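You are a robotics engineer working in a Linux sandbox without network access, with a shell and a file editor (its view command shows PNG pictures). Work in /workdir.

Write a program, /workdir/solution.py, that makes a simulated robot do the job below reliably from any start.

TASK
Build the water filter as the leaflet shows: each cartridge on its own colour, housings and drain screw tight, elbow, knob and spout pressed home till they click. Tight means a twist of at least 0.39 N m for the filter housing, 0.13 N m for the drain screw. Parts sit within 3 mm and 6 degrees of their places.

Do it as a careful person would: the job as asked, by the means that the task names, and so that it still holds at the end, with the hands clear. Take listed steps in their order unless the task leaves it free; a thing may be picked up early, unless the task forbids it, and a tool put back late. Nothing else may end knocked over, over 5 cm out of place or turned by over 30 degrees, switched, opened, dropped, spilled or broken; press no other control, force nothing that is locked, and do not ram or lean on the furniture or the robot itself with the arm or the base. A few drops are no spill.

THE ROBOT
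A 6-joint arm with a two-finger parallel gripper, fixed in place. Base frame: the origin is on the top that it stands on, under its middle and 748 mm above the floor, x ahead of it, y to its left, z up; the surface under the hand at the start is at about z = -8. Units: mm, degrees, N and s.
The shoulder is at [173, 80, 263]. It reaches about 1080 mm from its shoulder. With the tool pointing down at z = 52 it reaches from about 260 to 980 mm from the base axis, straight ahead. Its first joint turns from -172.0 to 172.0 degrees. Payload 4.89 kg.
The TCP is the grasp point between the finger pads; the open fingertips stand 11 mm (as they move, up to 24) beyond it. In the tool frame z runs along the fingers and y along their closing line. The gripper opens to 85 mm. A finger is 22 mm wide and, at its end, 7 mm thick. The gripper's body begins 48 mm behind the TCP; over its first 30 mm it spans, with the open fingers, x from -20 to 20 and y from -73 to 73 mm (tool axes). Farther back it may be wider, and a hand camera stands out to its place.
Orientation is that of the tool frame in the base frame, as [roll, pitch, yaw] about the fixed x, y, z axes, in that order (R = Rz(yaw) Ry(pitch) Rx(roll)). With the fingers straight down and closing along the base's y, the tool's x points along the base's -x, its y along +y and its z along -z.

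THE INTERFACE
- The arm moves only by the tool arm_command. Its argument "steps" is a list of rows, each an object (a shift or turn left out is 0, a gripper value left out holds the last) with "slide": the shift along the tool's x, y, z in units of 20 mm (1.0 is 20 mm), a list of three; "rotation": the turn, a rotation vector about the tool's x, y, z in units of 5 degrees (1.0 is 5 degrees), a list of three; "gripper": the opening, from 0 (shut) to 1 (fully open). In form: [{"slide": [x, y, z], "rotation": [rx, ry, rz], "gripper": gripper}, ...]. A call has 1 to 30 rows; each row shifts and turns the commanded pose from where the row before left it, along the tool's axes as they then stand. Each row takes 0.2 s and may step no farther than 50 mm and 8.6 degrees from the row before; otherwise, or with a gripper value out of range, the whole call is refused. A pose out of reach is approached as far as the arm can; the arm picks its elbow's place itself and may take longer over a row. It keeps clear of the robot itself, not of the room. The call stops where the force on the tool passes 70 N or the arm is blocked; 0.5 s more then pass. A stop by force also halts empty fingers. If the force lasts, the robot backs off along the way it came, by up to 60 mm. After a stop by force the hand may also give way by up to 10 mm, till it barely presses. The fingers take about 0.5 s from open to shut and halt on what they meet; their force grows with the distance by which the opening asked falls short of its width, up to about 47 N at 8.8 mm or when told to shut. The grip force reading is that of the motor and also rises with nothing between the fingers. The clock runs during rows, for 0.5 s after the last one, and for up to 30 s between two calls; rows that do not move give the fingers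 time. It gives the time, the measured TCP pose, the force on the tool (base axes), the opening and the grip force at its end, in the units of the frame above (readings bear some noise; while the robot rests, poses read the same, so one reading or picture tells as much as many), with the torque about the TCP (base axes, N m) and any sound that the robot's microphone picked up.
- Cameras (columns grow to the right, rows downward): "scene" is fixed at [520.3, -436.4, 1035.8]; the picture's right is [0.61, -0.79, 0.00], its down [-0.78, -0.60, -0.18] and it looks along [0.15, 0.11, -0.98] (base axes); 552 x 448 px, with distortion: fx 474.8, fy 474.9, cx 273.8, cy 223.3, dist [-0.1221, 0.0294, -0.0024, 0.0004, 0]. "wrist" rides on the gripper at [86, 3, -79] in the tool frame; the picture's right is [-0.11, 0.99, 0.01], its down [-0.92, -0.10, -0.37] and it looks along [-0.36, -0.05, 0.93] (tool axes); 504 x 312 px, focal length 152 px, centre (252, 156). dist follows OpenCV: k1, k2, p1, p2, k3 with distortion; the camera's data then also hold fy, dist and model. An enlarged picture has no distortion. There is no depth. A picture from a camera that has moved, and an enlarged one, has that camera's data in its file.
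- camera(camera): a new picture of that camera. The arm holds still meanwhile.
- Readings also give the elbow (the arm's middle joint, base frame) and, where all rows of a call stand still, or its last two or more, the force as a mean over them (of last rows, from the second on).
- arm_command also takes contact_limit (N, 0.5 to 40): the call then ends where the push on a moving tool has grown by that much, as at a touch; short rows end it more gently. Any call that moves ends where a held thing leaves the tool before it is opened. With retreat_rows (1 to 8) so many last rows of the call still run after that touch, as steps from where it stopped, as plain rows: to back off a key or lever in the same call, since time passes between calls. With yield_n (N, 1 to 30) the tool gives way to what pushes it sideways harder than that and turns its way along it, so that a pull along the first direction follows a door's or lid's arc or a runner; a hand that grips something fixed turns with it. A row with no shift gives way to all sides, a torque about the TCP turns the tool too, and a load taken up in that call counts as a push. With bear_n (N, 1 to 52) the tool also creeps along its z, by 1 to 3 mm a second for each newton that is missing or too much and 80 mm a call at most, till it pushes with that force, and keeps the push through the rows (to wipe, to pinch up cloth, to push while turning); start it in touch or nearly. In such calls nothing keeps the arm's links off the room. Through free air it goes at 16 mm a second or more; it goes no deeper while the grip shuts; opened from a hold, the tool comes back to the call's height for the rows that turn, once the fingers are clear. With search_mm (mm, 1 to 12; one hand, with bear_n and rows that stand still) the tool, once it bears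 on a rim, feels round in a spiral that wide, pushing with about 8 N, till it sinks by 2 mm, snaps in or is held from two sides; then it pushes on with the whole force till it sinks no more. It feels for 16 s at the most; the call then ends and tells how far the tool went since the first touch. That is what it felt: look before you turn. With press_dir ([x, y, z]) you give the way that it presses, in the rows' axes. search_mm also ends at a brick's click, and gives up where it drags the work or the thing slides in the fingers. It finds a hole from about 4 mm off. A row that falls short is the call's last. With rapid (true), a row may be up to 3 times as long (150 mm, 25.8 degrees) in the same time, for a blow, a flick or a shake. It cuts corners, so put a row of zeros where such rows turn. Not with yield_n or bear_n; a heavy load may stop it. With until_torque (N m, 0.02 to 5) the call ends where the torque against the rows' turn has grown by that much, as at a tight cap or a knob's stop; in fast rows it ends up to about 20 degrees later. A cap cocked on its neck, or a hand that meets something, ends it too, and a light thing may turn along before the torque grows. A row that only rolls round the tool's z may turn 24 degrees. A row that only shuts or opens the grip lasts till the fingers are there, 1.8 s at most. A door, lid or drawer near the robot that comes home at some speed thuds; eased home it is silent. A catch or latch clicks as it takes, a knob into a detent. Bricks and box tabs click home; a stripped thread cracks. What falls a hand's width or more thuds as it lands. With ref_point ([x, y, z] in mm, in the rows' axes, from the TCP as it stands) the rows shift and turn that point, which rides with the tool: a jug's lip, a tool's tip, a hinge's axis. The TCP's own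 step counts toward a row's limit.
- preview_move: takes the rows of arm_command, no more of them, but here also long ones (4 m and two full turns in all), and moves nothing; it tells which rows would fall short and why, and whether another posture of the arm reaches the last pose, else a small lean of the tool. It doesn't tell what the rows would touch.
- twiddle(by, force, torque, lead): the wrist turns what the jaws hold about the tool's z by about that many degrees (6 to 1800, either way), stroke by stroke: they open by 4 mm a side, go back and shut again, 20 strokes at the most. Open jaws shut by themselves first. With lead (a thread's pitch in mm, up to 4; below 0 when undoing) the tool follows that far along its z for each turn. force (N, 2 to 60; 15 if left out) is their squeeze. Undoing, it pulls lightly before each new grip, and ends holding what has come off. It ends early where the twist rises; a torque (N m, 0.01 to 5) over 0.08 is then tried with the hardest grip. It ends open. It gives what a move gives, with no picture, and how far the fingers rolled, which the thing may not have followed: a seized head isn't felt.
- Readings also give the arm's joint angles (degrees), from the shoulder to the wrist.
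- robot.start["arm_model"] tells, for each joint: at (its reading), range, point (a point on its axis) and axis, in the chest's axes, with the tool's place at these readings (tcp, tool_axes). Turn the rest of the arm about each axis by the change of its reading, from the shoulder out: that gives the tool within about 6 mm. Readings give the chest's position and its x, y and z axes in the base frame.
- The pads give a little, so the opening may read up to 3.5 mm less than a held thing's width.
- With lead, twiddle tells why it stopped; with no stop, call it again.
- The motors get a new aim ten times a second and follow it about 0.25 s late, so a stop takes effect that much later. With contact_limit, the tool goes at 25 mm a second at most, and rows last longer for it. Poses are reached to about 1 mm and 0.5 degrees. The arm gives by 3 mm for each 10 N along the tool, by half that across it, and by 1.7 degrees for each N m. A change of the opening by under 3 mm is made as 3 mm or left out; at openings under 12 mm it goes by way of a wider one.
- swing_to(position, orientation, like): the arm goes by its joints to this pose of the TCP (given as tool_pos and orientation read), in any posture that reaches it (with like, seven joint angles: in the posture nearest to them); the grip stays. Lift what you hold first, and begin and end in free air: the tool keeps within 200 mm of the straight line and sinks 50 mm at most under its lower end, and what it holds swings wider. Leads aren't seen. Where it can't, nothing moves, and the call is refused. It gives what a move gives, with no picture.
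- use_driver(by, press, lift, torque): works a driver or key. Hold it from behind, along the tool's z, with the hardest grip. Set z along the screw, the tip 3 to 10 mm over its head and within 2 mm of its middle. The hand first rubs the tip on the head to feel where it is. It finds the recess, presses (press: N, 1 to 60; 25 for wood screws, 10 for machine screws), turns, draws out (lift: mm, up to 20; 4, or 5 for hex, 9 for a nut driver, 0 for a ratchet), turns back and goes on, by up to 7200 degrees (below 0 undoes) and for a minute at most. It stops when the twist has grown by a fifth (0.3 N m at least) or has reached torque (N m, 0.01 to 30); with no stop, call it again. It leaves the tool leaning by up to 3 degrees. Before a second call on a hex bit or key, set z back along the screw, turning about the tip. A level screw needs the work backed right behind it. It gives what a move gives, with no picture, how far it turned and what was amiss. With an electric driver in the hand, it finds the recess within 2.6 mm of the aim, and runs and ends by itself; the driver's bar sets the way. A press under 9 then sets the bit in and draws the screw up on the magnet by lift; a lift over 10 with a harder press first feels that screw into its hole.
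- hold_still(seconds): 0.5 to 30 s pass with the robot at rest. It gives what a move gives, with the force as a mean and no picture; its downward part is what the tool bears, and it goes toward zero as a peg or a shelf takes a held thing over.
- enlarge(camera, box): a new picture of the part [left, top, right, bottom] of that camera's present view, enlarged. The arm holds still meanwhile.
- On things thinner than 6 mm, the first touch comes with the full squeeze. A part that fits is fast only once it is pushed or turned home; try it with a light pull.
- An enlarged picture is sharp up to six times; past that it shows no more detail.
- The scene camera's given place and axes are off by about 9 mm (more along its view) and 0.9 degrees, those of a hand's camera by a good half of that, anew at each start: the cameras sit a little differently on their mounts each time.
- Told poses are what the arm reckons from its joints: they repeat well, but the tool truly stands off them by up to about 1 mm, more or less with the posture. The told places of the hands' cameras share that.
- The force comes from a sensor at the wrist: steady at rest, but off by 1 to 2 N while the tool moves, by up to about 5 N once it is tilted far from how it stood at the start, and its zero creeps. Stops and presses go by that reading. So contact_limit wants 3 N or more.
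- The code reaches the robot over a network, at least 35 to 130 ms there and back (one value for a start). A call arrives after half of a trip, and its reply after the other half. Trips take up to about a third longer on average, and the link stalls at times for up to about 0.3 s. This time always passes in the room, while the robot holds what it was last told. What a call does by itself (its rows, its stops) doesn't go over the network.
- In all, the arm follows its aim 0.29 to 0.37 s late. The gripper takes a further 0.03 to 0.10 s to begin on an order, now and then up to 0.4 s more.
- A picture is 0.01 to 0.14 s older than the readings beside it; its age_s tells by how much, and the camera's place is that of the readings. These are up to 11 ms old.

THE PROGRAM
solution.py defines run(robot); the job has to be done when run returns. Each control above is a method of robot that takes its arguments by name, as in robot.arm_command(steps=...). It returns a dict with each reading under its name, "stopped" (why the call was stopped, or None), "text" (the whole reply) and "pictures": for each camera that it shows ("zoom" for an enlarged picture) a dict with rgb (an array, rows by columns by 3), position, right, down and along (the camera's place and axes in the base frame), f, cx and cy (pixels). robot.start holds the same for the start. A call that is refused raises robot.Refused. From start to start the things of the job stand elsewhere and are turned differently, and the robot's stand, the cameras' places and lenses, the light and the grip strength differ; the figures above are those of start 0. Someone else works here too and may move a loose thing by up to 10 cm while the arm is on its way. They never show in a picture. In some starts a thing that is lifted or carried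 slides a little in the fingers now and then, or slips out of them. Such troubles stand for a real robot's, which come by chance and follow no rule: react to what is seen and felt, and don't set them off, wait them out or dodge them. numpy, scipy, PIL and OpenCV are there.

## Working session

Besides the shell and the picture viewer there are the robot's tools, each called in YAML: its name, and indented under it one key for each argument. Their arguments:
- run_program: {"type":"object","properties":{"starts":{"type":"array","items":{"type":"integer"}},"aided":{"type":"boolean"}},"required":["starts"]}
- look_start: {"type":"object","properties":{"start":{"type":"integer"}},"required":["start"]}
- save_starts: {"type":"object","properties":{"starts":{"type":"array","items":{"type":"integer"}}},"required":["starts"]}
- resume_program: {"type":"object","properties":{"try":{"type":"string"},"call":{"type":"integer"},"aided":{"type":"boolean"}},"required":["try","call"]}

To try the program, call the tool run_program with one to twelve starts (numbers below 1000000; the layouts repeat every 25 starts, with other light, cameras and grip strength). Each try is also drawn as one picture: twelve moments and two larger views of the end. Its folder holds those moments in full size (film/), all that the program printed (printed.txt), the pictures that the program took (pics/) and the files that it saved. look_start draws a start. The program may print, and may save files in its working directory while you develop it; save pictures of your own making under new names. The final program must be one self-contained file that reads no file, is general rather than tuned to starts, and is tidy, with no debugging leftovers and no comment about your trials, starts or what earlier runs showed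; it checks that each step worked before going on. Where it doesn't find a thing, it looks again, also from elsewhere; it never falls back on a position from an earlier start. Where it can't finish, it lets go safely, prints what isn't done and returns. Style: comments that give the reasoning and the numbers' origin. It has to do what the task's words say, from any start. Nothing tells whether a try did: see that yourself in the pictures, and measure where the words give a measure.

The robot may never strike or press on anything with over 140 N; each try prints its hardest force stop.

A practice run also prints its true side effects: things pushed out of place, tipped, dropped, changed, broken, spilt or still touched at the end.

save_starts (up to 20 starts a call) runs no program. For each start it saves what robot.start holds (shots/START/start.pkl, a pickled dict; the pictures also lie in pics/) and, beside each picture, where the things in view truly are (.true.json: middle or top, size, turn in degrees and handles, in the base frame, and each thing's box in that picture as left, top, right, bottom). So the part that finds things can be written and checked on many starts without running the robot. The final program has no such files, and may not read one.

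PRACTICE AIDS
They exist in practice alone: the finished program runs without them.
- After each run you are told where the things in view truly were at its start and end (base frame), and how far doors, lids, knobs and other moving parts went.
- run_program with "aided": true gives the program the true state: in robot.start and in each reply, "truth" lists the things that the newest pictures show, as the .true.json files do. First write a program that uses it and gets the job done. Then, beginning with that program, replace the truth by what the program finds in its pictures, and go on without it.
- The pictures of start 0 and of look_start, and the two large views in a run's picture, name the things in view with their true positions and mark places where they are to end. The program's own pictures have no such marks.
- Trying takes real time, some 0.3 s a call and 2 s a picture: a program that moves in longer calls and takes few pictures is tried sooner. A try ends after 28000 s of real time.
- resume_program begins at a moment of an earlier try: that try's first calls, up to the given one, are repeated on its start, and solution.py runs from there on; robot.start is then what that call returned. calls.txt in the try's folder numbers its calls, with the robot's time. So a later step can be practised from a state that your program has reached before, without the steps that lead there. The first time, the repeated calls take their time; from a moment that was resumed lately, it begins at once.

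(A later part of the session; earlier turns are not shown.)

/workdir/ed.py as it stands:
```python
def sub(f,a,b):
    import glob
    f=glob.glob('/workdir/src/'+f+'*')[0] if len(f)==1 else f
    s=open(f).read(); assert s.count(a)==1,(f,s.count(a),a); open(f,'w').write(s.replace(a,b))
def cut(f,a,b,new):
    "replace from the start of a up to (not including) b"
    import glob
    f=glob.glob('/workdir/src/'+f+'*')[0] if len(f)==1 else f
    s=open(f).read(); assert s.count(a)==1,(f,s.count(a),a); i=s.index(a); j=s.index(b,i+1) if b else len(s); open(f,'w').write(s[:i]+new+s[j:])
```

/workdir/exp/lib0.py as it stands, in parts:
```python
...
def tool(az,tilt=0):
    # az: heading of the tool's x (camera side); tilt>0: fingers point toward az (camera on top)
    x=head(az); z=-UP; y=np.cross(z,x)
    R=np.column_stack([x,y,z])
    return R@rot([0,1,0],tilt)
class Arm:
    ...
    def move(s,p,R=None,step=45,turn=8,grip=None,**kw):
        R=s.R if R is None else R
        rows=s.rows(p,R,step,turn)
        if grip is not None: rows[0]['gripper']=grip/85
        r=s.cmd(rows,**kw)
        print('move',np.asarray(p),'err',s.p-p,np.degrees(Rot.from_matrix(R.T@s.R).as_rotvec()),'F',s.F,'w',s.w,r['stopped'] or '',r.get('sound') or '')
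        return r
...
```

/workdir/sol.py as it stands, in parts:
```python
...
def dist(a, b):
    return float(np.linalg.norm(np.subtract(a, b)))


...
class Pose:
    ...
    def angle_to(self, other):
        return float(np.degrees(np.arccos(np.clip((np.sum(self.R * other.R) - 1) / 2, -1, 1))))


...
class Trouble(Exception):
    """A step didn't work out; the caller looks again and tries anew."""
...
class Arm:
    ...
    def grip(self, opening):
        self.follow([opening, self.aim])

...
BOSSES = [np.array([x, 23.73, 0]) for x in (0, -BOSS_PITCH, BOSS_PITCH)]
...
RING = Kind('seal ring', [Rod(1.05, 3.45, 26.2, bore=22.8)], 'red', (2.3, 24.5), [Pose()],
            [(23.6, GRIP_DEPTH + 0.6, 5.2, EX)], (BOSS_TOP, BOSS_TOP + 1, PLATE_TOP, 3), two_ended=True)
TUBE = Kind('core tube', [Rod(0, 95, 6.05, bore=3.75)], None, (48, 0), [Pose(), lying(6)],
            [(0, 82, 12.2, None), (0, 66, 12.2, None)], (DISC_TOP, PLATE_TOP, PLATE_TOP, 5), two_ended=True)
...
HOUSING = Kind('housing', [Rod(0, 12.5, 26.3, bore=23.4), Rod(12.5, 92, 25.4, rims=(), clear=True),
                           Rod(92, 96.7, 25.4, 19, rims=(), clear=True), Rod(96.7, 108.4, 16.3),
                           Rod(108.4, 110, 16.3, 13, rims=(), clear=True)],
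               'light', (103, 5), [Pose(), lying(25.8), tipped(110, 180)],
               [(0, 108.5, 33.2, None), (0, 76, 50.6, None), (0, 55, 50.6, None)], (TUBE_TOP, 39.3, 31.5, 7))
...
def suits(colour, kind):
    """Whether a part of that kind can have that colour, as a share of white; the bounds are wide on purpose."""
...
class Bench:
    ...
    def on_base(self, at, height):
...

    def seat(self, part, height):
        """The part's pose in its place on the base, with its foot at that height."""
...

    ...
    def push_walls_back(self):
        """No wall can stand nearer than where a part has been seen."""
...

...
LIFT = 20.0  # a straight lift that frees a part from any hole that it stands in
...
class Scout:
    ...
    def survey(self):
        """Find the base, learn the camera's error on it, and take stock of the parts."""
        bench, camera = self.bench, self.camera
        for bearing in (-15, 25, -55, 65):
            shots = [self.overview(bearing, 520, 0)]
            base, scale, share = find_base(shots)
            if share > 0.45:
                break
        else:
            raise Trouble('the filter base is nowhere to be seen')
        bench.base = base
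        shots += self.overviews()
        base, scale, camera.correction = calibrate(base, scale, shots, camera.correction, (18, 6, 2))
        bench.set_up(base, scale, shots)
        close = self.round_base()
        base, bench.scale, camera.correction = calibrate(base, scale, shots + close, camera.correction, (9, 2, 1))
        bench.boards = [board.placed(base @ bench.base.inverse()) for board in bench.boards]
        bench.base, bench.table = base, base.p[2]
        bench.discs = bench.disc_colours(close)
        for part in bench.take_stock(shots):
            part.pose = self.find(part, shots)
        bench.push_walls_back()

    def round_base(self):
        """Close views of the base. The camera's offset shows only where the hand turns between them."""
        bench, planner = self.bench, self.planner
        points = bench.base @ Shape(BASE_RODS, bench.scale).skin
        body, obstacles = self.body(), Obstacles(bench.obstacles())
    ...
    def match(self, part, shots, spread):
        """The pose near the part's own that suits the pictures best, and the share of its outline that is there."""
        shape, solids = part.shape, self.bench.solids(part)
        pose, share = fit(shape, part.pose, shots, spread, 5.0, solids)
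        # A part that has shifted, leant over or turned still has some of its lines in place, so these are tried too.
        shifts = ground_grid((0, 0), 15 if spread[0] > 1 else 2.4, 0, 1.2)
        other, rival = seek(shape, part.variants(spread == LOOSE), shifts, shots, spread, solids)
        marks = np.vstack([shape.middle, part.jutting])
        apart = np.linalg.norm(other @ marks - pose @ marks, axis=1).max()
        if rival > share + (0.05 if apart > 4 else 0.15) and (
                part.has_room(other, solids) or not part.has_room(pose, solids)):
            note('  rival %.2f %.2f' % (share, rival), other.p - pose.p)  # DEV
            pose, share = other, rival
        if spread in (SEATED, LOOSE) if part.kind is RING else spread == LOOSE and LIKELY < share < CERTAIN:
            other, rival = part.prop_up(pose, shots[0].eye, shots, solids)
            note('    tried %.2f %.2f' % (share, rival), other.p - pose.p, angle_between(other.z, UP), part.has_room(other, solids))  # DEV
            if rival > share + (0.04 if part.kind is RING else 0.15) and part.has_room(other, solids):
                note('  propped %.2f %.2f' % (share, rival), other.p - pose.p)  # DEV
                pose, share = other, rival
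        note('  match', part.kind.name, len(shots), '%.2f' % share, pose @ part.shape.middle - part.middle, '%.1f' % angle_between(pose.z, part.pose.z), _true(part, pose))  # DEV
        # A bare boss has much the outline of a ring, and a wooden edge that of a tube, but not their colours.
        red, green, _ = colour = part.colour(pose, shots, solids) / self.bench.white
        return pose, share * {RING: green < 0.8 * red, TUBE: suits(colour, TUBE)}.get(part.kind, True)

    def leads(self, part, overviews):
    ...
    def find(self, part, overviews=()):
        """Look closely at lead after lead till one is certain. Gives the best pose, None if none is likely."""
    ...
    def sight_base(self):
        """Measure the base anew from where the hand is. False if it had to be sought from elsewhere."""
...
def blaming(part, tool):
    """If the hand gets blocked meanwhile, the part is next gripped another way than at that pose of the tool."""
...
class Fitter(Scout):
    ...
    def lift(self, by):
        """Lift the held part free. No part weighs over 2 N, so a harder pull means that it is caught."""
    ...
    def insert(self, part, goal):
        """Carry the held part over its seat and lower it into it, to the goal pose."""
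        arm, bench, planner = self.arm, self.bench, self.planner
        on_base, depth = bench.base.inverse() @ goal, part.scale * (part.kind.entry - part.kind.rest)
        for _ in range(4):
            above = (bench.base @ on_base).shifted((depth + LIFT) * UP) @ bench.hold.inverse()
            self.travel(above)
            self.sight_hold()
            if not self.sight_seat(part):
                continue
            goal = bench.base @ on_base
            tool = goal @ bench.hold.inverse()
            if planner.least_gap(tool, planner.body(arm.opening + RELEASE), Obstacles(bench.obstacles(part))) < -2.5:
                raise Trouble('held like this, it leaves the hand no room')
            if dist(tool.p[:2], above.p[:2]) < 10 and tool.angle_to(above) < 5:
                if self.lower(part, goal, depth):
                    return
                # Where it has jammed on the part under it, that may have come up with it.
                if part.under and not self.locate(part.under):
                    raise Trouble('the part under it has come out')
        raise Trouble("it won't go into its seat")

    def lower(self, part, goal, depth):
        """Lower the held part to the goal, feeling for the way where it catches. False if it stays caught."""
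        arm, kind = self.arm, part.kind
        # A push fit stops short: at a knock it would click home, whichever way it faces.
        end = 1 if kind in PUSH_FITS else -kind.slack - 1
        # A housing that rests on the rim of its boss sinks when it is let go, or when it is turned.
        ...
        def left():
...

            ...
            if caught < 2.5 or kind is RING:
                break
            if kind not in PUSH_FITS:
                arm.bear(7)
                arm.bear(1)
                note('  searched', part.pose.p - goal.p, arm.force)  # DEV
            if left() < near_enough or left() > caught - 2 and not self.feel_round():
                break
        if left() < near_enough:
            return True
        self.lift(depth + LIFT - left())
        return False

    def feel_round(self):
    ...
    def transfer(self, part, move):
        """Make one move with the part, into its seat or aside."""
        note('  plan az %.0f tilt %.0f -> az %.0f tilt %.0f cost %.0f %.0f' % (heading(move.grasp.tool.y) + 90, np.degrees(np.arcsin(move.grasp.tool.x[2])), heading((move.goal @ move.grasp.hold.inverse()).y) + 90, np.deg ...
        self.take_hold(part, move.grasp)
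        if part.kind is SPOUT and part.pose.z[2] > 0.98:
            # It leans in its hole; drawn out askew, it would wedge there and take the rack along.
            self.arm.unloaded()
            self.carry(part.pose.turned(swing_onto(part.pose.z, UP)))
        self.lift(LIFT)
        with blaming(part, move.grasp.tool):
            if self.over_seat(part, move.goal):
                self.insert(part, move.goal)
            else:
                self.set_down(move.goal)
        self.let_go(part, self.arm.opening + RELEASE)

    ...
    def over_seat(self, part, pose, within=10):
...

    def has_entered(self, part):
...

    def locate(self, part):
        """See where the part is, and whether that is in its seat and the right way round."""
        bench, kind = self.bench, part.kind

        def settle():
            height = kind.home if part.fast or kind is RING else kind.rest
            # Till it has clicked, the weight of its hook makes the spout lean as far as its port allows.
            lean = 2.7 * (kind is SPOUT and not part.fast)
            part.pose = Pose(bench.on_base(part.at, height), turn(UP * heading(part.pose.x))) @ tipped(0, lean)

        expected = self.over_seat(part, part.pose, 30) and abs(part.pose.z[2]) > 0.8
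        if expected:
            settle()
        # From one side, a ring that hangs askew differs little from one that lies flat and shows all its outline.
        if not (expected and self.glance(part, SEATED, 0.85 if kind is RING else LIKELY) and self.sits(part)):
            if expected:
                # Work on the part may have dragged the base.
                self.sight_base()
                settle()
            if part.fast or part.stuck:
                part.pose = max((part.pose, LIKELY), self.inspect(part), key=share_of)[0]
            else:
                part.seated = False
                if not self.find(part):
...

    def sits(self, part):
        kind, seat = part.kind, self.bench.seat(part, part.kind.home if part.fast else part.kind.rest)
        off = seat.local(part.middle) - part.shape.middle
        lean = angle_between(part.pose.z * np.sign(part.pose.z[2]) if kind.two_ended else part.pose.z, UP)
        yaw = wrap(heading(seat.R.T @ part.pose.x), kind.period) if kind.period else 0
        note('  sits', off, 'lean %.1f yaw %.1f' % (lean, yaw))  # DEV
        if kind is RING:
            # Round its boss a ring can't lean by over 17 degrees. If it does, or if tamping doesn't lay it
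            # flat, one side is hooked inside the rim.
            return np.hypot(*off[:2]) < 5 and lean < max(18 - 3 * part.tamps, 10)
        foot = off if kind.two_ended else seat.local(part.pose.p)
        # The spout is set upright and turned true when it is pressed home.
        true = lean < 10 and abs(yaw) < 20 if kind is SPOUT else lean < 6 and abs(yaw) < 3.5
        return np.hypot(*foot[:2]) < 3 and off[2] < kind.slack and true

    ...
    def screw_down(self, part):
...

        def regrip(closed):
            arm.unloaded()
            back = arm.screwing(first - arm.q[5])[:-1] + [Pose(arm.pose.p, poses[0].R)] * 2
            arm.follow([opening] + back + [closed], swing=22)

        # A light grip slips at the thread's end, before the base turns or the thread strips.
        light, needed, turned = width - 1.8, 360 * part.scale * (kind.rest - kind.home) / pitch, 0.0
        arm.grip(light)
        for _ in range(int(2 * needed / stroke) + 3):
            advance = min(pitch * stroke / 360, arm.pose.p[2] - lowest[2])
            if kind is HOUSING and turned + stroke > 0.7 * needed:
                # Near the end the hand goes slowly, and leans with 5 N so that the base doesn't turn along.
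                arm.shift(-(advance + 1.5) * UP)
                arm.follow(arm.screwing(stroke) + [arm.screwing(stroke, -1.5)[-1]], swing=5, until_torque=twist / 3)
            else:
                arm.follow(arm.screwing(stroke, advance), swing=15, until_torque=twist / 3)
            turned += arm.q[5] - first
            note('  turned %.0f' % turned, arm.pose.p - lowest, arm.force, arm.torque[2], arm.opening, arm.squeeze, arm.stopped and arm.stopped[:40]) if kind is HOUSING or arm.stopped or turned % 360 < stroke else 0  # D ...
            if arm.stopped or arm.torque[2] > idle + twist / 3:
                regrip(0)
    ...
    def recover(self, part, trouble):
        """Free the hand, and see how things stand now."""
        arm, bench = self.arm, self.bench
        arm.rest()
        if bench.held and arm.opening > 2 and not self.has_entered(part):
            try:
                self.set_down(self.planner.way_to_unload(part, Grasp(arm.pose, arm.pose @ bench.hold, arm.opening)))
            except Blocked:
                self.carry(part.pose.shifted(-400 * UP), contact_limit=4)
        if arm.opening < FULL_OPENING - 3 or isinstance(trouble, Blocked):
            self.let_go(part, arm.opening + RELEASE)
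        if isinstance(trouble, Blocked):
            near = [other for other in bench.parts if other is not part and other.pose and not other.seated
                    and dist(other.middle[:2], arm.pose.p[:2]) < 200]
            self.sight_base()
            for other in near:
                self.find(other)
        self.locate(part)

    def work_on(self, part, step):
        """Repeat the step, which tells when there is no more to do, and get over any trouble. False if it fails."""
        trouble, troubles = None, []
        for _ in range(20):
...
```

```bash
cd /workdir; cat src/c_parts.py; sed -n 56,135p src/e_search.py
```

```text
# --------------------------------------------------------------------------------------------------
# The kit. Its sizes were measured in close pictures and are given for a base plate 240 mm long;
# the whole kit scales with the plate, which is measured anew each time.
# --------------------------------------------------------------------------------------------------

PLATE = Box((-120, -60, 0), (120, 60, 26.6))
PLATE_TOP, DISC_TOP, PORT_TOP, BOSS_TOP = 26.6, 37.2, 38.1, 42.0
BOSS_PITCH, BOSS_RADIUS = 76.0, 22.4
BOSSES = [np.array([x, 23.73, 0]) for x in (0, -BOSS_PITCH, BOSS_PITCH)]
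PORTS = [np.array([x, -39.69, 0]) for x in (-100, -38, 38, 100)]
BOSS_RODS = [Rod(PLATE_TOP, BOSS_TOP, 22.0, bore=19.1, rims=(1,)),
             Rod(DISC_TOP - 0.4, DISC_TOP, 16.8, bore=10.0, rims=(1,))]
PORT_RODS = [Rod(PLATE_TOP, PORT_TOP, 9.45, rims=(1,))]
BASE_RODS = ([rod.placed(Pose(at)) for at in BOSSES for rod in BOSS_RODS]
             + [rod.placed(Pose(at)) for at in PORTS for rod in PORT_RODS])
BOSS_CORES = [Rod(PLATE_TOP, DISC_TOP - 0.5, 19.1, bore=6.5).placed(Pose(at)) for at in BOSSES]

# The rings wait on a ridge, the tubes and the spout in a rack; heights are over the table.
RIDGE_TOP = 10.6
RACK = Box((-113, -57, 0), (113, 57, 15.3))
RACK_TUBES = np.array([(x, -36.5, 3.3) for x in (-93, -31, 31)])
RACK_SPOUT = np.array([93.5, 0, 6.0])

# A leaflet is a board that leans back, with a scale of its own.
BOARD_WIDTH, BOARD_HEIGHT, BOARD_LEAN = 389.0, 279.0, 30.0

# The fingertips reach this far beyond the point at which a part is gripped.
GRIP_DEPTH = 8.0


def lying(height, roll=0.0):
    """A part's pose on its side, its axis along x at that height."""
    return Pose(height * UP, turn(EY * 90) @ turn(UP * roll))


def tipped(height, angle):
    """A part's pose when tipped over by that angle, its foot at that height."""
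    return Pose(height * UP, turn(EY * angle))


class Kind:
    """A kind of part, in its own frame: z up its axis from its foot.

    tone: how it stands out in a picture, at the height and radius that core gives.
    rests: its poses on a flat top, the usual ones first.
    grips: (x, z, width, closing) for the point between the pads and their closing line, None where
    any across the axis will do; the better ones first.
    heights: of its foot over the table where it meets its seat, where it comes to rest in it, and
    when it is home; then by how much it may seem to stand higher than that and still be in its seat.
    period: the turn about z after which it looks the same, 0 if it is round.
    """

    def __init__(self, name, rods, tone, core, rests, grips, heights, period=0, two_ended=False):
        self.name, self.rods, self.tone, self.core = name, rods, tone, core
        self.rests, self.grips, self.period, self.two_ended = rests, grips, period, two_ended
        self.entry, self.rest, self.home, self.slack = heights


def cartridge(colour, tone):
    return Kind(colour + ' cartridge', [Rod(0, 81.5, 18, bore=6.8)], tone, (78, 10), [Pose(), lying(18)],
                [(0, 70, 36, None), (0, 58, 36, None)], (TUBE_TOP, 38.1, 38.1, 3), two_ended=True)


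TUBE_TOP = PLATE_TOP + 95
PUSH_FIT = (PORT_TOP, 29.6, 27.6, 4)
HOOK = [(22.2 - 22.2 * np.cos(a), 0, 100.9 + 22.2 * np.sin(a)) for a in np.linspace(0, np.pi, 9)]

# A ring is pinched by its wall, with the very tips: deeper down it wedges on the inner pad's corners.
# That finger can't pass the boss, so the ring falls the last bit.
RING = Kind('seal ring', [Rod(1.05, 3.45, 26.2, bore=22.8)], 'red', (2.3, 24.5), [Pose()],
            [(23.6, GRIP_DEPTH + 0.6, 5.2, EX)], (BOSS_TOP, BOSS_TOP + 1, PLATE_TOP, 3), two_ended=True)
TUBE = Kind('core tube', [Rod(0, 95, 6.05, bore=3.75)], None, (48, 0), [Pose(), lying(6)],
            [(0, 82, 12.2, None), (0, 66, 12.2, None)], (DISC_TOP, PLATE_TOP, PLATE_TOP, 5), two_ended=True)
CARTRIDGES = [cartridge('white', 'light'), cartridge('black', 'dark'), cartridge('orange', 'yellow')]
HOUSING = Kind('housing', [Rod(0, 12.5, 26.3, bore=23.4), Rod(12.5, 92, 25.4, rims=(), clear=True),
                           Rod(92, 96.7, 25.4, 19, rims=(), clear=True), Rod(96.7, 108.4, 16.3),
                           Rod(108.4, 110, 16.3, 13, rims=(), clear=True)],
               'light', (103, 5), [Pose(), lying(25.8), tipped(110, 180)],
               [(0, 108.5, 33.2, None), (0, 76, 50.6, None), (0, 55, 50.6, None)], (TUBE_TOP, 39.3, 31.5, 7))
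SCREW = Kind('drain screw', [Rod(0, 10.1, 4.5, rims=(0,)), Rod(10.1, 22.2, 10)], 'yellow', (16, 3),
             [Pose(), lying(10), tipped(2.7, 56), tipped(23, 180)],
             [(0, 22, 19.8, None), (0, 17, 19.8, None), (0, 11, 19.8, None), (0, 11.3, 22.6, UP)],
             (PORT_TOP, 35, 27.6, 4))
KNOB = Kind('knob', [Rod(0, 10.9, 4.5, rims=(0,)), Rod(10.9, 24.8, 12, lobes=0.05),
                     Rod(24.8, 27.2, 12, 10.2, rims=(1,), lobes=0.05)], 'dark', (18, 3),
            [Pose(), lying(12.2), tipped(2.6, 51), tipped(27.2, 180)],
            [(0, 22, 24.7, EX), (0, 13.6, 24.7, EX), (0, 13.6, 27.2, UP)], PUSH_FIT, period=45)
# On its side the elbow rolls by 6 degrees, till its outlet touches the table.
ELBOW = Kind('elbow', [Rod(0, 10.2, 4.5, rims=(0,)), Rod(10.2, 31, 8.1, rims=(0,)), Rod(31, 33.6, 8.1, 5.4),
                       Rod((0, 0, 24.5), (18.9, 0, 24.5), 6.3, rims=(1,))], 'light', (23, 2),
             [lying(7.7, 84), lying(7.7, -84), tipped(2, 48), tipped(33.6, 180), tipped(18.9, 90), Pose()],
             [(5.4, 24.5, 28.5, EX), (0, 24.5, 16.2, EY), (5.4, 17, 28.5, EX), (2, 16.8, 33.6, UP)],
             PUSH_FIT, period=360)
SPOUT = Kind('spout', [Rod(0, 10, 4.5, rims=(0,)), Rod(10, 35, 7.9), Rod(35, 100.9, 4.25, rims=())]
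             + [Rod(a, b, 4.25, rims=(), domed=True) for a, b in zip(HOOK, HOOK[1:])]
             + [Rod(HOOK[-1], (44.4, 0, 91), 4.25, rims=(1,))], None, (60, 0),
             [lying(7, 86), lying(7, -86)],
             [(0, 100, 8.5, EY), (0, 82, 8.5, None), (0, 62, 8.5, None)], PUSH_FIT, period=360)



    def variants(self, leaning):
        """Its pose, and those that it may have swung round into or, if so allowed, leant over into."""
        pose, hooked = self.pose, self.kind is SPOUT and self.pose.z[2] > 0.9
        leans = ground_grid((0, 0), 12 * (leaning and abs(pose.z[2]) > 0.15), 0, 3)
        spins = range(-18, 19, 9 if leaning else 2) if hooked else [0]
        low_end = min(pose.p, pose @ (2 * self.shape.middle * UP), key=lambda end: end[2])
        return [pose.turned(turn(pose.R @ (lean + spin * UP)), low_end) for lean in leans for spin in spins]

    def colour(self, pose, shots, solids):
        skin = np.concatenate([rod.skin(3.0) for rod in self.shape.rods if not rod.clear])
        return colour_at(shots, pose @ skin, list(solids) + [rod.placed(pose) for rod in self.shape.rods])

    def has_room(self, pose, solids):
        """Whether it is about clear of the solids at that pose. Only an upright part can have its foot in a hole."""
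        sunk = np.any([solid.distance(pose @ self.shape.skin) < -2 for solid in solids], axis=0).mean()
        return sunk < 0.07 + 0.18 * (pose.z[2] > 0.9 and self.kind is not RING)

    def guesses(self, rest, places, shots, solids):
        """The likeliest poses in which it rests in that way on one of the places."""
        kind, shape = self.kind, self.shape
        # The part turns about its core, so that the colour there holds for every heading.
        height, radius = np.multiply(kind.core, self.scale)
        core = rest @ (height * UP)
        rest = rest.shifted(core * (-1, -1, 0))
        if kind.tone:
            inner, outer = (standing_out(shots, kind.tone, places, core[2] * UP + size * spokes(count), solids)
                            for size, count in ((radius, 5), (radius + 26, 9)))
            # It is sought where the tone is strongest, and where it is most of an island.
            seeds = {tuple(places[seed] // 16): places[seed] for merit in (inner, np.maximum(inner - outer, 0))
                     for seed in best_apart(merit, places, 24, 8 + int(len(places) / 100 / shape.reach))}
            patches = [places[np.linalg.norm(places - seed, axis=1) < 16] for seed in seeds.values()]
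        else:
            cells = np.unique(places[:, :2] // 80, axis=0, return_inverse=True)[1].ravel()
            patches = [places[cells == cell] for cell in range(cells.max() + 1)]
        # Headings are tried so closely that no end of the part is off by more than 4 mm.
        sweep = np.linalg.norm((rest @ shape.skin)[:, :2], axis=1).max()
        round_from_above = abs(rest.z[2]) > 0.9 and kind.period < 360
        yaws = [0] if round_from_above else np.arange(0, 360, np.degrees(8 / sweep))
        merits, guesses = [], []
        for patch in patches:
            middle = patch.mean(axis=0)
            poses = [Pose(middle, turn(UP * yaw)) @ rest for yaw in yaws]
            near = in_the_way(solids, shots, middle, 2 * shape.reach + 20)
            if kind.tone and len(poses) > 30:
                # A long part's other end has the same tone, which rules most headings out.
                ends = np.array([pose @ shape.rods[0].circle(0.4, 0.9 * shape.rods[0].radii[0], 15)[0]
                                 for pose in poses])
                contrast = standing_out(shots, kind.tone, ends.reshape(-1, 3), np.zeros((1, 3)), near)
                poses = [poses[k] for k in np.argsort(-contrast.reshape(len(poses), -1).mean(axis=1))[:24]]
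            scores = np.array([line_scores(shape, pose, patch - middle, shots, near) for pose in poses])
            for place in best_apart(scores.max(axis=0), patch, 32, 2):
                guesses.append(poses[scores[:, place].argmax()].shifted(patch[place] - middle))
                merits.append(scores[:, place].max() * self.has_room(guesses[-1], near))
        middles = np.reshape([pose @ shape.middle for pose in guesses], (-1, 3))
        return [guesses[best] for best in best_apart(merits, middles, 10, 10)]

    def prop_up(self, pose, eye, shots, solids=()):
        """The best fit among the raised and tilted poses that look much like this one to the eye."""
        if self.kind is RING:
            poses = [Pose(pose.p, turn(tilt)) for tilt in ground_grid((0, 0), 42, 0, 6)]
            shifts = np.concatenate([ground_grid((0, 0), 12, rise, 2) for rise in range(-12, 25, 3)])
            return seek(self.shape, poses, shifts, shots, LOOSE, solids, score=red_scores)
        shape, middle = self.shape, pose @ self.shape.middle
        sight = (eye - middle) / (eye - middle)[2]
        step = 48 / np.ceil(shape.reach / 12)
        # An end that rises along the sight line moves aside too, which turns the part.
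        poses = [pose.turned(turn(tilt + UP * (yaw + cross(tilt, pose.z) * cross(pose.z, sight))), middle)
                 for tilt in ground_grid((0, 0), 48, 0, step) for yaw in (-0.7 * step, 0, 0.7 * step)]
        shifts = np.concatenate([ground_grid(rise * sight, 10.5, rise) for rise in range(-15, 46, 5)])
        return seek(shape, poses, shifts, shots, LOOSE, solids)

    def search(self, rest, places, shots, solids, white, propped):
        """(merit, pose) for where it may be on one of the places, at rest in that way or propped up."""
        if propped:
            # In a single view a part that is propped up looks much as it does lying flat.
            finds = [self.prop_up(pose, shot.eye, shots)
                     for shot in shots for pose in self.guesses(rest, places, [shot], ())[:3]]
        else:
            finds = [fit(self.shape, pose, shots, RESTING, 4.0, solids)
```

```bash
cd /workdir && cat src/g_plan.py
```

```text
# --------------------------------------------------------------------------------------------------
# Planning: how to hold a part, where to look from, and how to get there without touching anything.
# --------------------------------------------------------------------------------------------------

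ROOM = 12.0  # more room than this round the hand is no better
STRADDLE = 16.0  # the jaws come down this much wider than what they are to grip
RELEASE = 10.0  # and open by this much to let go
LIFT = 20.0  # a straight lift that frees a part from any hole that it stands in
CLUTTER = 110.0  # a loose thing that has been moved unseen may stand this high over the table
DETOUR = 20.0  # the cost of setting a part down to grip it anew; an easy move costs about 10

Move = collections.namedtuple('Move', 'cost grasp goal')
cost_of = operator.attrgetter('cost')


def slant(tool):
    """The cost of leaning the hand: an upright one grips deepest and sees best."""
    return (angle_between(tool.z, -UP) / 25) ** 2


class Obstacles:
    def __init__(self, solids):
        self.solids = solids
        self.middles = np.reshape([solid.middle for solid in solids], (-1, 3))
        self.reaches = np.reshape([solid.reach for solid in solids], (-1, 1))

    def gaps(self, spheres):
        """How near the spheres come to each of the solids that are close by."""
        near = cdist(self.middles, spheres[:, :3]) < self.reaches + spheres[:, 3] + 2 * ROOM
        return [(solid.distance(spheres[row, :3]) - spheres[row, 3]).min()
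                for solid, row in zip(self.solids, near) if row.any()]


class Grasp:
    """A pose of the tool on a part, and the part's width there."""

    def __init__(self, tool, part_pose, width, cost=0.0, straddle=STRADDLE):
        self.tool, self.width, self.cost = tool, width, cost
        self.hold = tool.inverse() @ part_pose
        self.opening = min(width + straddle, FULL_OPENING)


class Planner:
    def __init__(self, arm, camera, bench):
        self.arm, self.kinematics, self.lens, self.bench = arm, arm.kinematics, camera.lens, bench

    def body(self, opening, load=()):
        """The hand, and the points of what it holds, as spheres in the tool frame."""
        hand = hand_spheres(opening, self.lens)
        # Only the fingertips are meant to come close to things; the rest is also less well measured.
        return np.concatenate([hand + np.outer(hand[:, 2] < -20, (0, 0, 0, 3)),
                               np.c_[np.reshape(load, (-1, 3)), np.ones(len(load))]])

    def gaps(self, pose, q, body, obstacles):
        """The gaps round hand and arm."""
        body = carried(pose, body)
        arm, links = self.kinematics.bulk(q)
        return np.array(obstacles.gaps(np.concatenate([body, arm + (0, 0, 0, 10)]))
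                        + [(link.distance(body[:, :3]) - body[:, 3]).min() for link in links])

    def strain(self, pose, body, obstacles):
        """A cost for being near things and near the joints' limits; infinite where it can't be."""
        q = self.kinematics.joints(pose)
        if q is None:
            return np.inf
        gaps = self.gaps(pose, q, body, obstacles)
        if gaps.min() < 0.5:
            return np.inf
        spare = np.minimum(q - self.kinematics.low, self.kinematics.high - q)
        # With the elbow bent by under 22 degrees, the arm is within 12 mm of its full reach.
        return (np.sum(np.maximum(ROOM / gaps - 1, 0)) + np.sum(np.maximum(20 - spare, 0) ** 2) / 30
                + 1.5 * max(22 - q[2], 0) + abs(q[5]) / 120)

    def height(self, pose, body):
        return (body[:, :3] @ pose.R[2] - body[:, 3]).min() + pose.p[2] - self.bench.table

    def lifted(self, pose, by):
        """The pose that much higher, and drawn in as far as the arm's reach then asks."""
        for inward in np.r_[0, np.geomspace(3, 300, 30)]:
            higher = pose.shifted(by * UP - inward * level(heading(pose.p)))
            if self.kinematics.joints(higher) is not None:
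                return higher
        return pose

    def rise(self, pose, body, height, back=0.0, spacing=15.0):
        """Poses that lead back along the fingers and then up, till all of the body is that high."""
        way = [pose.shifted(-by * pose.z) for by in np.arange(0, back + 1, spacing)]
        climb = height - self.height(way[-1], body)
        count = int(np.ceil(climb / spacing - 0.1))
        return way + [self.lifted(way[-1], climb * (k + 1) / count) for k in range(count)]

    def way_out(self, pose, opening, obstacles, height):
        """The cost and the poses of the better way for the open hand to go from the pose, or to come."""
        body, best = self.body(opening), (np.inf, None)
        for back in (0.0, 45.0):
            worst, way = 0.0, self.rise(pose, body, height, back)
            for at in way:
                worst = max(worst, back / 45 + self.strain(at, body, obstacles))
                if worst >= best[0]:
                    break
            if worst < best[0] or not back:
                best = worst, way
        return best if best[0] < np.inf and all(map(self.arm.can_reach, (pose, best[1][-1]))) else (np.inf, best[1])

    def climb(self, pose, body, height, radii):
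        """Poses that lead up till all of the body is that high, and to between those distances from the robot."""
        leg, out = self.rise(pose, body, height, spacing=30), level(heading(pose.p))
        short = max(radii[0] - np.hypot(*pose.p[:2]), 0)
        leg = [at.shifted(np.clip(30 * (k - 1), 0, short) * out) for k, at in enumerate(leg)]
        while np.hypot(*leg[-1].p[:2]) > radii[1]:
            leg.append(leg[-1].shifted(-30 * out))
        return leg

    def route(self, start, goal, body, obstacles):
        """Poses that lead up, across by the joints, and down to the goal, and whether each is tight."""
        best = (-17, None)
        heights = ([0] if dist(start.p[:2], goal.p[:2]) < 100 else []) + [CLUTTER + 30, 190, 250, 330]
        # Close by a wall, the hand has to draw in before it can turn; close by the robot, it has to make outward.
        for radii, height in itertools.product(((0, np.inf), (0, 750), (500, 750), (500, 600)), heights):
            up, down = self.climb(start, body, height, radii), self.climb(goal, body, height, radii)[::-1]
            first, last = (self.kinematics.joints(pose) for pose in (up[-1], down[0]))
            first = self.arm.q if first is None else first
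            if not self.arm.can_reach(down[0]):
                continue
            over = [self.kinematics.chain(q)[1] for q in np.linspace(first, last, 21)]
            rows = sum(max(dist(a.p, b.p) / 36, a.angle_to(b) / 6.3) for a, b in zip(over, over[1:]))
            over = [self.kinematics.chain(q)[1] for q in np.linspace(first, last, int(rows) + 2)[1:-1]]
            over = [self.lifted(pose, max(height - self.height(pose, body), 0)) for pose in over]
            # The arm lags and cuts corners on its way across, so it needs more room there.
            way = [(pose, self.least_gap(pose, body, obstacles) - need)
                   for leg, need in ((up[1:] + up[1:][-1:], 1), (over, 18), (down[:1] + down, 1)) for pose in leg]
            least = min(spare for _, spare in way)
            if least > best[0] and self.arm.gets_along([pose for pose, _ in way]):
                best = least, [(pose, spare < 0) for pose, spare in way + way[-1:]]
            note('  route refused', radii, height) if least > best[0] else 0  # DEV
            if best[0] >= 0:
                break
        note('  route', radii, height, '%.0f' % best[0]) if radii[0] else 0  # DEV
        if best[1] is None:
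            raise Blocked('no free way there')
        return best[1]

    def least_gap(self, pose, body, obstacles):
        q = self.kinematics.joints(pose)
        return -99.0 if q is None else self.gaps(pose, q, body, obstacles).min()

    def viewpoint(self, points, body, part, earlier, distance):
        """A pose that shows the points, which may be the part's, from another side than the earlier eyes; or None."""
        target, options = points.mean(axis=0), []
        points = points[::len(points) // 40 + 1]
        # These sight lines (in the tool frame) pass the open fingers and lie well inside the picture.
        sights = unit([(-0.3, 0, 1), (0.1, 0, 1), (-0.2, 0.55, 1), (-0.2, -0.55, 1)])
        for azimuth, tilt, sight, far in itertools.product(range(0, 360, 30), range(-45, 46, 15), sights, (1, 1.4)):
            axes = tool_axes(heading(self.arm.pose.y) + azimuth, tilt)
            eye = target - far * distance * axes @ sight
            pose = Pose(eye - axes @ self.lens.p, axes)
            q = self.kinematics.joints(pose)
            if q is not None:
                alike = sum(max(45 - angle_between(eye - target, other - target), 0) for other in earlier)
                flat = max(angle_between(eye - target, UP) - 30, 0)
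                options.append((np.abs(q - self.arm.q).max() / 10 + alike / 2 + flat / 3 + 5 * far, eye, pose))
        solids, obstacles = self.bench.solids(part), Obstacles(self.bench.obstacles(self.bench.held))
        best = (np.inf, None)
        for cost, eye, pose in sorted(options, key=lambda option: option[0]):
            if cost < best[0] and self.height(pose, body) > CLUTTER:
                cost += 30 * hidden(points, eye, solids).mean()
                if cost < best[0] and self.least_gap(pose, body, obstacles) > 20 and self.arm.can_reach(pose):
                    best = cost, pose
        return best[1]

    def grasps(self, part, pose, grips):
        """Every way to grip the part at that pose with the jaws level."""
        skews, asides, straddles = (0,), (0,), (STRADDLE,)
        if pose is part.cramped:
            # Then the jaws may turn the part as they shut, take it with the pads' edges, and come down close by it.
            skews, asides, straddles = (0, -15, 15, -30, 30), (0, -6, 6), (STRADDLE, 6)
        for (rank, (x, z, width, closing)), twin, skew in itertools.product(enumerate(grips), part.twins(pose), skews):
            width, point = width * part.scale, twin @ (part.scale * np.array([x, 0, z]))
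            twin, floor = twin.turned(turn(UP * skew), point), self.bench.floor_at(point)
            first = heading(twin.R.T @ cross(UP, twin.z))
            lines = [level(first + angle) for angle in range(0, 360, 15)] if closing is None else [closing, -closing]
            for line, tilt, aside in itertools.product(lines @ twin.R.T, range(-60, 61, 10), asides):
                if abs(line[2]) < (0.2 if closing is None else 0.39):
                    axes = tool_axes(heading(line) + 90, tilt)
                    tip = point + axes @ (aside, 0, GRIP_DEPTH * part.scale)
                    # The lower corner of a tilted pad has to stay off what the part lies on.
                    raised = max(floor + 1.1 + PAD_WIDTH / 2 * abs(axes[2, 0]) - tip[2], 0)
                    tool = Pose(tip + raised * UP - tip_length(width) * axes[:, 2], axes)
                    failures = sum(tool.angle_to(other) < 25 for other in part.failed_grasps)
                    # The camera has to see the spout's foot to bring it to its port, and then its hook to turn it true.
                    blind = part.kind is SPOUT and tool.x @ twin.x * (-1 if part.seated else 1) > 0.45
                    # The jaws set a round part square between them.
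                    square = swing_onto(twin.z, twin.z - (twin.z @ tool.y) * tool.y * (closing is None))
                    shaky = abs(skew) + 2 * abs(aside) + 2 * raised ** 2 * (part.kind is RING)
                    cost = 2 * rank + slant(tool) + 6 * failures + 15 * blind + shaky
                    for straddle in straddles:
                        yield Grasp(tool, twin.turned(square, point), width, cost + STRADDLE - straddle, straddle)

    def picks(self, part, pose, grasps, others):
        """Those of the grasps that the hand can get to among the other solids, the best first."""
        around, including = Obstacles(others), Obstacles(others + part.solids(pose))
        queue = [(grasp.cost, number, 0, grasp) for number, grasp in enumerate(grasps)
                 if self.kinematics.joints(grasp.tool.shifted(LIFT * UP)) is not None]
        # Each further check can only add to a grasp's cost, so it is made only for the best so far.
        heapq.heapify(queue)
        while queue and queue[0][0] < np.inf:
            _, number, checks, grasp = heapq.heappop(queue)
            if checks == 0:
                grasp.cost += self.strain(grasp.tool, self.body(grasp.width), around) / 2
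            elif checks == 1:
                grasp.cost += self.way_out(grasp.tool, grasp.opening, including, self.hover(part, pose))[0]
            else:
                yield grasp
                continue
            heapq.heappush(queue, (grasp.cost, number, checks + 1, grasp))

    def hover(self, part, pose):
        """The height from which the hand comes down on a part."""
        return max(CLUTTER, (pose @ part.shape.skin)[:, 2].max() + 20 - self.bench.table)

    def put_cost(self, part, grasp, pose, drop, around):
        """The cost of setting the part down at the pose, from that far above, and leaving it."""
        tool, opening = pose @ grasp.hold.inverse(), grasp.width + RELEASE
        cost = self.strain(tool.shifted(drop * UP), self.body(opening), around)
        jutting = np.c_[pose @ part.jutting, np.zeros(len(part.jutting))]
        if cost == np.inf or pose.z[2] > 0.9 and min(around.gaps(jutting), default=ROOM) < 6:
            return np.inf
        including = Obstacles(around.solids + part.solids(pose))
        return cost + self.way_out(tool, opening, including, self.hover(part, pose))[0]

    def moves(self, part, pose, goal, drop, any_heading=False):
        """Ways to bring the part from the pose to the goal, the best first."""
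        period = 0 if any_heading else part.kind.period
        pivot = goal.p if abs(goal.z[2]) > 0.5 else goal @ part.shape.middle
        grasps = []
        for grasp in self.grasps(part, pose, part.kind.grips):
            # A round part that is laid down is rolled so that the hand comes from above.
            rolls = part.kind.period < 360 and abs(goal.z[2]) < 0.5
            grasp.goal = goal @ Pose(R=turn(-UP * heading(grasp.hold.R[2]) * rolls))
            tool = grasp.goal @ grasp.hold.inverse()
            if tool.z[2] < -0.45 and abs(tool.y[2]) < 0.5:
                grasp.cost += slant(tool)
                grasps.append(grasp)
        around, known, best = Obstacles(self.bench.obstacles(part)), {}, {}
        for grasp in itertools.islice(self.picks(part, pose, grasps, around.solids), 120):
            if best and grasp.cost > min(map(cost_of, best.values())) + 12 * any_heading:
                break
            facing = heading((grasp.goal @ grasp.hold.inverse()).y)
            for spin in np.arange(0, 360, period) if period else np.arange(0, 360, 15) - facing:
                put = grasp.goal.turned(turn(UP * spin), pivot)
                tool = put @ grasp.hold.inverse()
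                key = (*np.round(np.r_[tool.p / 2, 20 * tool.x]), len(part.jutting) and round(heading(put.y)))
                if key not in known:
                    known[key] = self.put_cost(part, grasp, put, drop, around)
                cost, sector = grasp.cost + known[key], round(heading(put.x + put.z) / 30) % 12
                if cost < best.get(sector, [np.inf])[0]:
                    best[sector] = Move(cost, grasp, put)
        return sorted(best.values(), key=cost_of)

    def moves_aside(self, part):
        # Gripped where it was propped up, it may not quite come down to the table before the fingertips do.
        goals = [goal.shifted(5 * UP * (part.pose is part.cramped)) for goal in self.bench.spare_poses(part)]
        return sorted((move for goal in goals for move in self.moves(part, part.pose, goal, LIFT, any_heading=True)),
                      key=cost_of)

    def move_to_seat(self, part, pose):
        """The best move into the seat. A part that has to face a certain way may get there by stages."""
        seat, drop = self.bench.seat(part, part.kind.rest), part.scale * (part.kind.entry - part.kind.rest) + LIFT
        moves = self.moves(part, pose, seat, drop) + [Move(np.inf, None, None)]
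        if part.kind.period == 360 and moves[0].cost > 1.5 * DETOUR:
            wrong = pose.angle_to(seat) if dist(pose.p, seat.p) < 9 else 360
            moves += [Move(cost + DETOUR * (1 + put.angle_to(seat) / 180), grasp, put)
                      for cost, grasp, put in self.moves(part, pose, seat, drop, any_heading=True)
                      if put.angle_to(seat) < wrong - 25]
        return min(moves, key=cost_of)

    def next_move(self, part):
        """The move into the seat, or else one to a spot where the part can be gripped better, or else None."""
        best = self.move_to_seat(part, part.pose)
        bearable = (3 + (part.kind.period == 360)) * DETOUR
        for move in self.moves_aside(part) if best.cost > bearable else ():
            if move.cost + bearable < best.cost:
                onward = self.move_to_seat(part, move.goal).cost
                best = min(best, move._replace(cost=move.cost + DETOUR + onward), key=cost_of)
        if best.cost > 8 * DETOUR and part.cramped is not part.pose:
            part.cramped = part.pose
            return self.next_move(part)
        return best if best.grasp else None

    def pushes(self, part):
        """For each way that the part can slide, the shift that brings it most room within easy reach, and that room."""
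        skin = part.pose @ part.shape.skin
        # What it lies on is not in its way.
        beside = [solid for solid in self.bench.solids(part) + self.bench.walls
                  if solid.distance(skin + 3 * UP).min() < solid.distance(skin).min() + 2]
        for way in spokes(36):
            rooms, pushes = [], np.outer(np.arange(0, 40 + 1.5 * part.shape.reach, 10), way)
            gaps = np.min([solid.distance(skin + pushes[:, None]) for solid in beside], axis=0)
            for push, gap in zip(pushes, gaps):
                # It glances off what it only grazes.
                if gap.min() < min(gaps[0].min(), 0) - 8:
                    break
                rooms.append(np.minimum(gap, 60).mean() + min(gap.min(), 0) - 0.1 * awkward(part.middle + push))
            if len(rooms) > 3:
                yield pushes[3 + np.argmax(rooms[3:])], max(rooms[3:])

    def nudge(self, part):
        """Where the shut fingertips come down beside the part to push it toward more room, and the push."""
        bench, body, skin = self.bench, self.body(0), part.pose @ part.shape.skin
        bulk, options = skin.mean(axis=0), []
        for (push, room), azimuth, tilt in itertools.product(self.pushes(part), range(0, 360, 90), range(-45, 46, 15)):
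            way, axes, edgewise = unit(push), tool_axes(heading(push) + azimuth, tilt), azimuth % 180 == 0
            # The tips meet it in line with its bulk, so that it doesn't just swing round.
            in_line = np.abs((skin - bulk) @ cross(UP, way)) < 14
            behind = ((bulk - skin[in_line]) @ way).max(initial=0) + 14 + edgewise * (4 + 20 * abs(axes[2, 0]))
            lowest = bench.floor_at(bulk) + 3 + PAD_WIDTH / 2 * abs(axes[2, 0])
            for rise in (max(lowest - bulk[2], -8), 8):
                tool = Pose(bulk - behind * way + rise * UP - tip_length(0) * axes[:, 2], axes)
                options.append((slant(tool) + 5 * edgewise + max(rise, 0) - room, tool, push))
        around, including = Obstacles(bench.obstacles(part)), Obstacles(bench.obstacles())
        best = (np.inf, None, None)
        for cost, tool, push in sorted(options, key=lambda option: option[0]):
            if cost < best[0]:
                cost += max(self.strain(tool.shifted(share * push), body, around) for share in np.linspace(0, 1, 6))
            if cost < best[0]:
                cost += self.way_out(tool, 0, including, self.hover(part, part.pose))[0]
            if cost < best[0]:
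                best = cost, tool, push
        if best[1] is None:
            raise Trouble('no way to grip it')
        note('  nudge %.0f' % best[0], best[2], 'az %.0f tilt %.0f' % (heading(best[1].y) + 90, np.degrees(np.arcsin(best[1].x[2]))))  # DEV
        return best[1:]

    def pick_cost(self, part, more=()):
        """The cost of just getting hold of the part, perhaps with more solids in the way."""
        grasps = self.grasps(part, part.pose, part.kind.grips) if part.pose else ()
        picks = self.picks(part, part.pose or Pose(), grasps, self.bench.obstacles(part) + list(more))
        return next(map(cost_of, picks), np.inf)

    def blocks(self, other, part):
        """Whether the other part is loose, and all that keeps the hand from the part."""
        if other is part or other.seated or not other.pose or dist(other.middle, part.middle) > 200:
            return False
        pose, other.pose = other.pose, None
        without, other.pose = self.pick_cost(part), pose
        return without < np.inf and self.pick_cost(part) == np.inf

    def hemmed_in(self, part):
        """Whether the part will be much harder to get at once the housings stand on the base."""
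        housings = [rod.placed(Pose(self.bench.on_base(at, HOUSING.home)), part.scale)
                    for at in BOSSES for rod in HOUSING.rods]
        return (min(rod.distance(part.middle) for rod in housings) < 150
                and self.pick_cost(part, housings) > self.pick_cost(part) + 2 * DETOUR)

    def way_to_unload(self, part, grasp):
        """The spare pose in which the part, held as it is, is best set down."""
        around, options = Obstacles(self.bench.obstacles(part)), [Move(np.inf, grasp, None)]
        rolls = range(0, 360, part.kind.period or 30)
        for rest, spin, roll in itertools.product(self.bench.spare_poses(part), range(0, 360, 45), rolls):
            goal = rest.turned(turn(UP * spin), rest @ part.shape.middle) @ Pose(R=turn(UP * roll))
            cost = slant(goal @ grasp.hold.inverse())
            if cost < 8:
                options.append(Move(cost + self.put_cost(part, grasp, goal.shifted(2 * UP), LIFT, around), grasp, goal))
        goal = min(options, key=cost_of).goal
        if goal is None:
            raise Blocked('no way to set it down')
        return goal

    def rolls(self, point, opening, obstacles):
        """The widest run of poses, 5 degrees apart, in which the upright hand has room at the point."""
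        body, runs = self.body(opening), [[]]
        upright = Pose(point, tool_axes(heading(point) + 180))
        q = self.kinematics.joints(upright)
        for roll in range(-165, 166, 5) if q is not None else ():
            pose = upright @ Pose(R=turn(UP * (roll - q[5])))
            if self.least_gap(pose, body, obstacles) > 0.5:
                runs[-1].append(pose)
            else:
                runs.append([])
        if not any(runs):
            raise Trouble('no room for the hand there')
        return max(runs, key=len)
```

```bash
cd /workdir && python3 - <<'E'
from ed import *
sub('i',"""            if dist(tool.p[:2], above.p[:2]) < 10 and tool.angle_to(above) < 5:
                if self.lower(part, goal, depth):
                    return
                # Where it has jammed on the part under it, that may have come up with it.
                if part.under and not self.locate(part.under):
                    raise Trouble('the part under it has come out')
        raise Trouble("it won't go into its seat")
""","""            if dist(tool.p[:2], above.p[:2]) < 10 and tool.angle_to(above) < 5:
                if self.lower(part, goal, depth):
                    return
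                self.withdraw(part)
        raise Trouble("it won't go into its seat")

    def withdraw(self, part):
        \"\"\"Lift the held part straight out of its seat; moved aside any sooner, it would drag the base along.\"\"\"
        self.lift(self.bench.seat(part, part.kind.entry).p[2] + LIFT - part.pose.p[2])
        # Where it has jammed on the part under it, that may have come up with it.
        if part.under and not self.locate(part.under):
            raise Trouble('the part under it has come out')
""")
sub('i',"""        if left() < near_enough:
            return True
        self.lift(depth + LIFT - left())
        return False
""","""        return left() < near_enough
""")
sub('i',"""        self.lift(LIFT)
        with blaming(part, move.grasp.tool):""","""        if self.has_entered(part):
            self.withdraw(part)
        else:
            self.lift(LIFT)
        with blaming(part, move.grasp.tool):""")
sub('i',"""        expected = self.over_seat(part, part.pose, 30) and abs(part.pose.z[2]) > 0.8
        if expected:
            settle()
""","""        expected = self.over_seat(part, part.pose, 30) and abs(part.pose.z[2]) > 0.8
        # Once in its seat a part can't get aside without rising, so a few mm that way are the base's error.
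        play = 7 if part.seated else 3
        if expected:
            settle()
""")
sub('i',"""                bench.push_walls_back()
        part.seated = part.fast or part.stuck or part.at is not None and self.sits(part)
""","""                bench.push_walls_back()
                if self.over_seat(part, part.pose, 15) and not self.sits(part):
                    # Seen end on, the base's heading comes out up to 3 degrees off, so this side has its say too.
                    self.sight_base()
        part.seated = part.fast or part.stuck or part.at is not None and self.sits(part, play)
""")
sub('i',"""    def sits(self, part):
""","""    def sits(self, part, play=3):
        \"\"\"Whether the part's pose is that in its seat, give or take the play to the side.\"\"\"
""")
sub('i',"return np.hypot(*off[:2]) < 5 and lean < max(18","return np.hypot(*off[:2]) < max(play, 5) and lean < max(18")
sub('i',"return np.hypot(*foot[:2]) < 3 and off[2]","return np.hypot(*foot[:2]) < play and off[2]")
sub('i',"""        arm.grip(light)
        for _ in range(int(2 * needed""","""        arm.grip(light)
        # On the part even this grip presses with some 15 N.
        if arm.squeeze < 3:
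            raise Trouble('the jaws missed it')
        for _ in range(int(2 * needed""")
sub('i',"""                self.find(other)
        self.locate(part)
""","""                self.find(other)
        self.locate(part)
        # In the mishap, the part that it is to cover may have been knocked out.
        if part.under and not self.has_entered(part):
            self.locate(part.under)
""")
sub('h',"""        return pose, share * {RING: green < 0.8 * red, TUBE: suits(colour, TUBE)}.get(part.kind, True)
""","""        # A bare cartridge has that of a housing, but of one that stands 5 to 31 mm too deep.
        sunk = any(dist(pose.p, self.bench.on_base(at, HOUSING.home - 18)) < 13 * part.scale for at in BOSSES)
        genuine = {RING: green < 0.8 * red, TUBE: suits(colour, TUBE), HOUSING: not sunk}
        return pose, share * genuine.get(part.kind, True)
""")
E
grep -h "  turned" runs/0[3-6]*/notes.txt | awk '{for(i=1;i<=NF;i++) if($i=="False"||$i=="stopped"){print int($(i-1)); break}}' | sort -n | uniq -c; grep -h "proud" -B3 runs/0[3-6]*/notes.txt | grep -A3 "match housing" | grep proud | awk '{print int($NF)}' | sort -n | uniq -c
```

```text
      9 0
      1 5
      1 6
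      1 7
      2 9
      4 11
      9 12
     10 13
     10 14
     63 15
     93 16
    155 17
    107 18
     47 19
     21 20
      4 21
      4 22
      3 23
      4 24
      1 -15
      1 -12
      1 -5
     23 0
     56 1
     14 2
      1 3
      2 4
      1 5
      1 6
      6 7
     10 8
     16 9
     27 10
     28 11
     14 12
      2 14
      2 15
```

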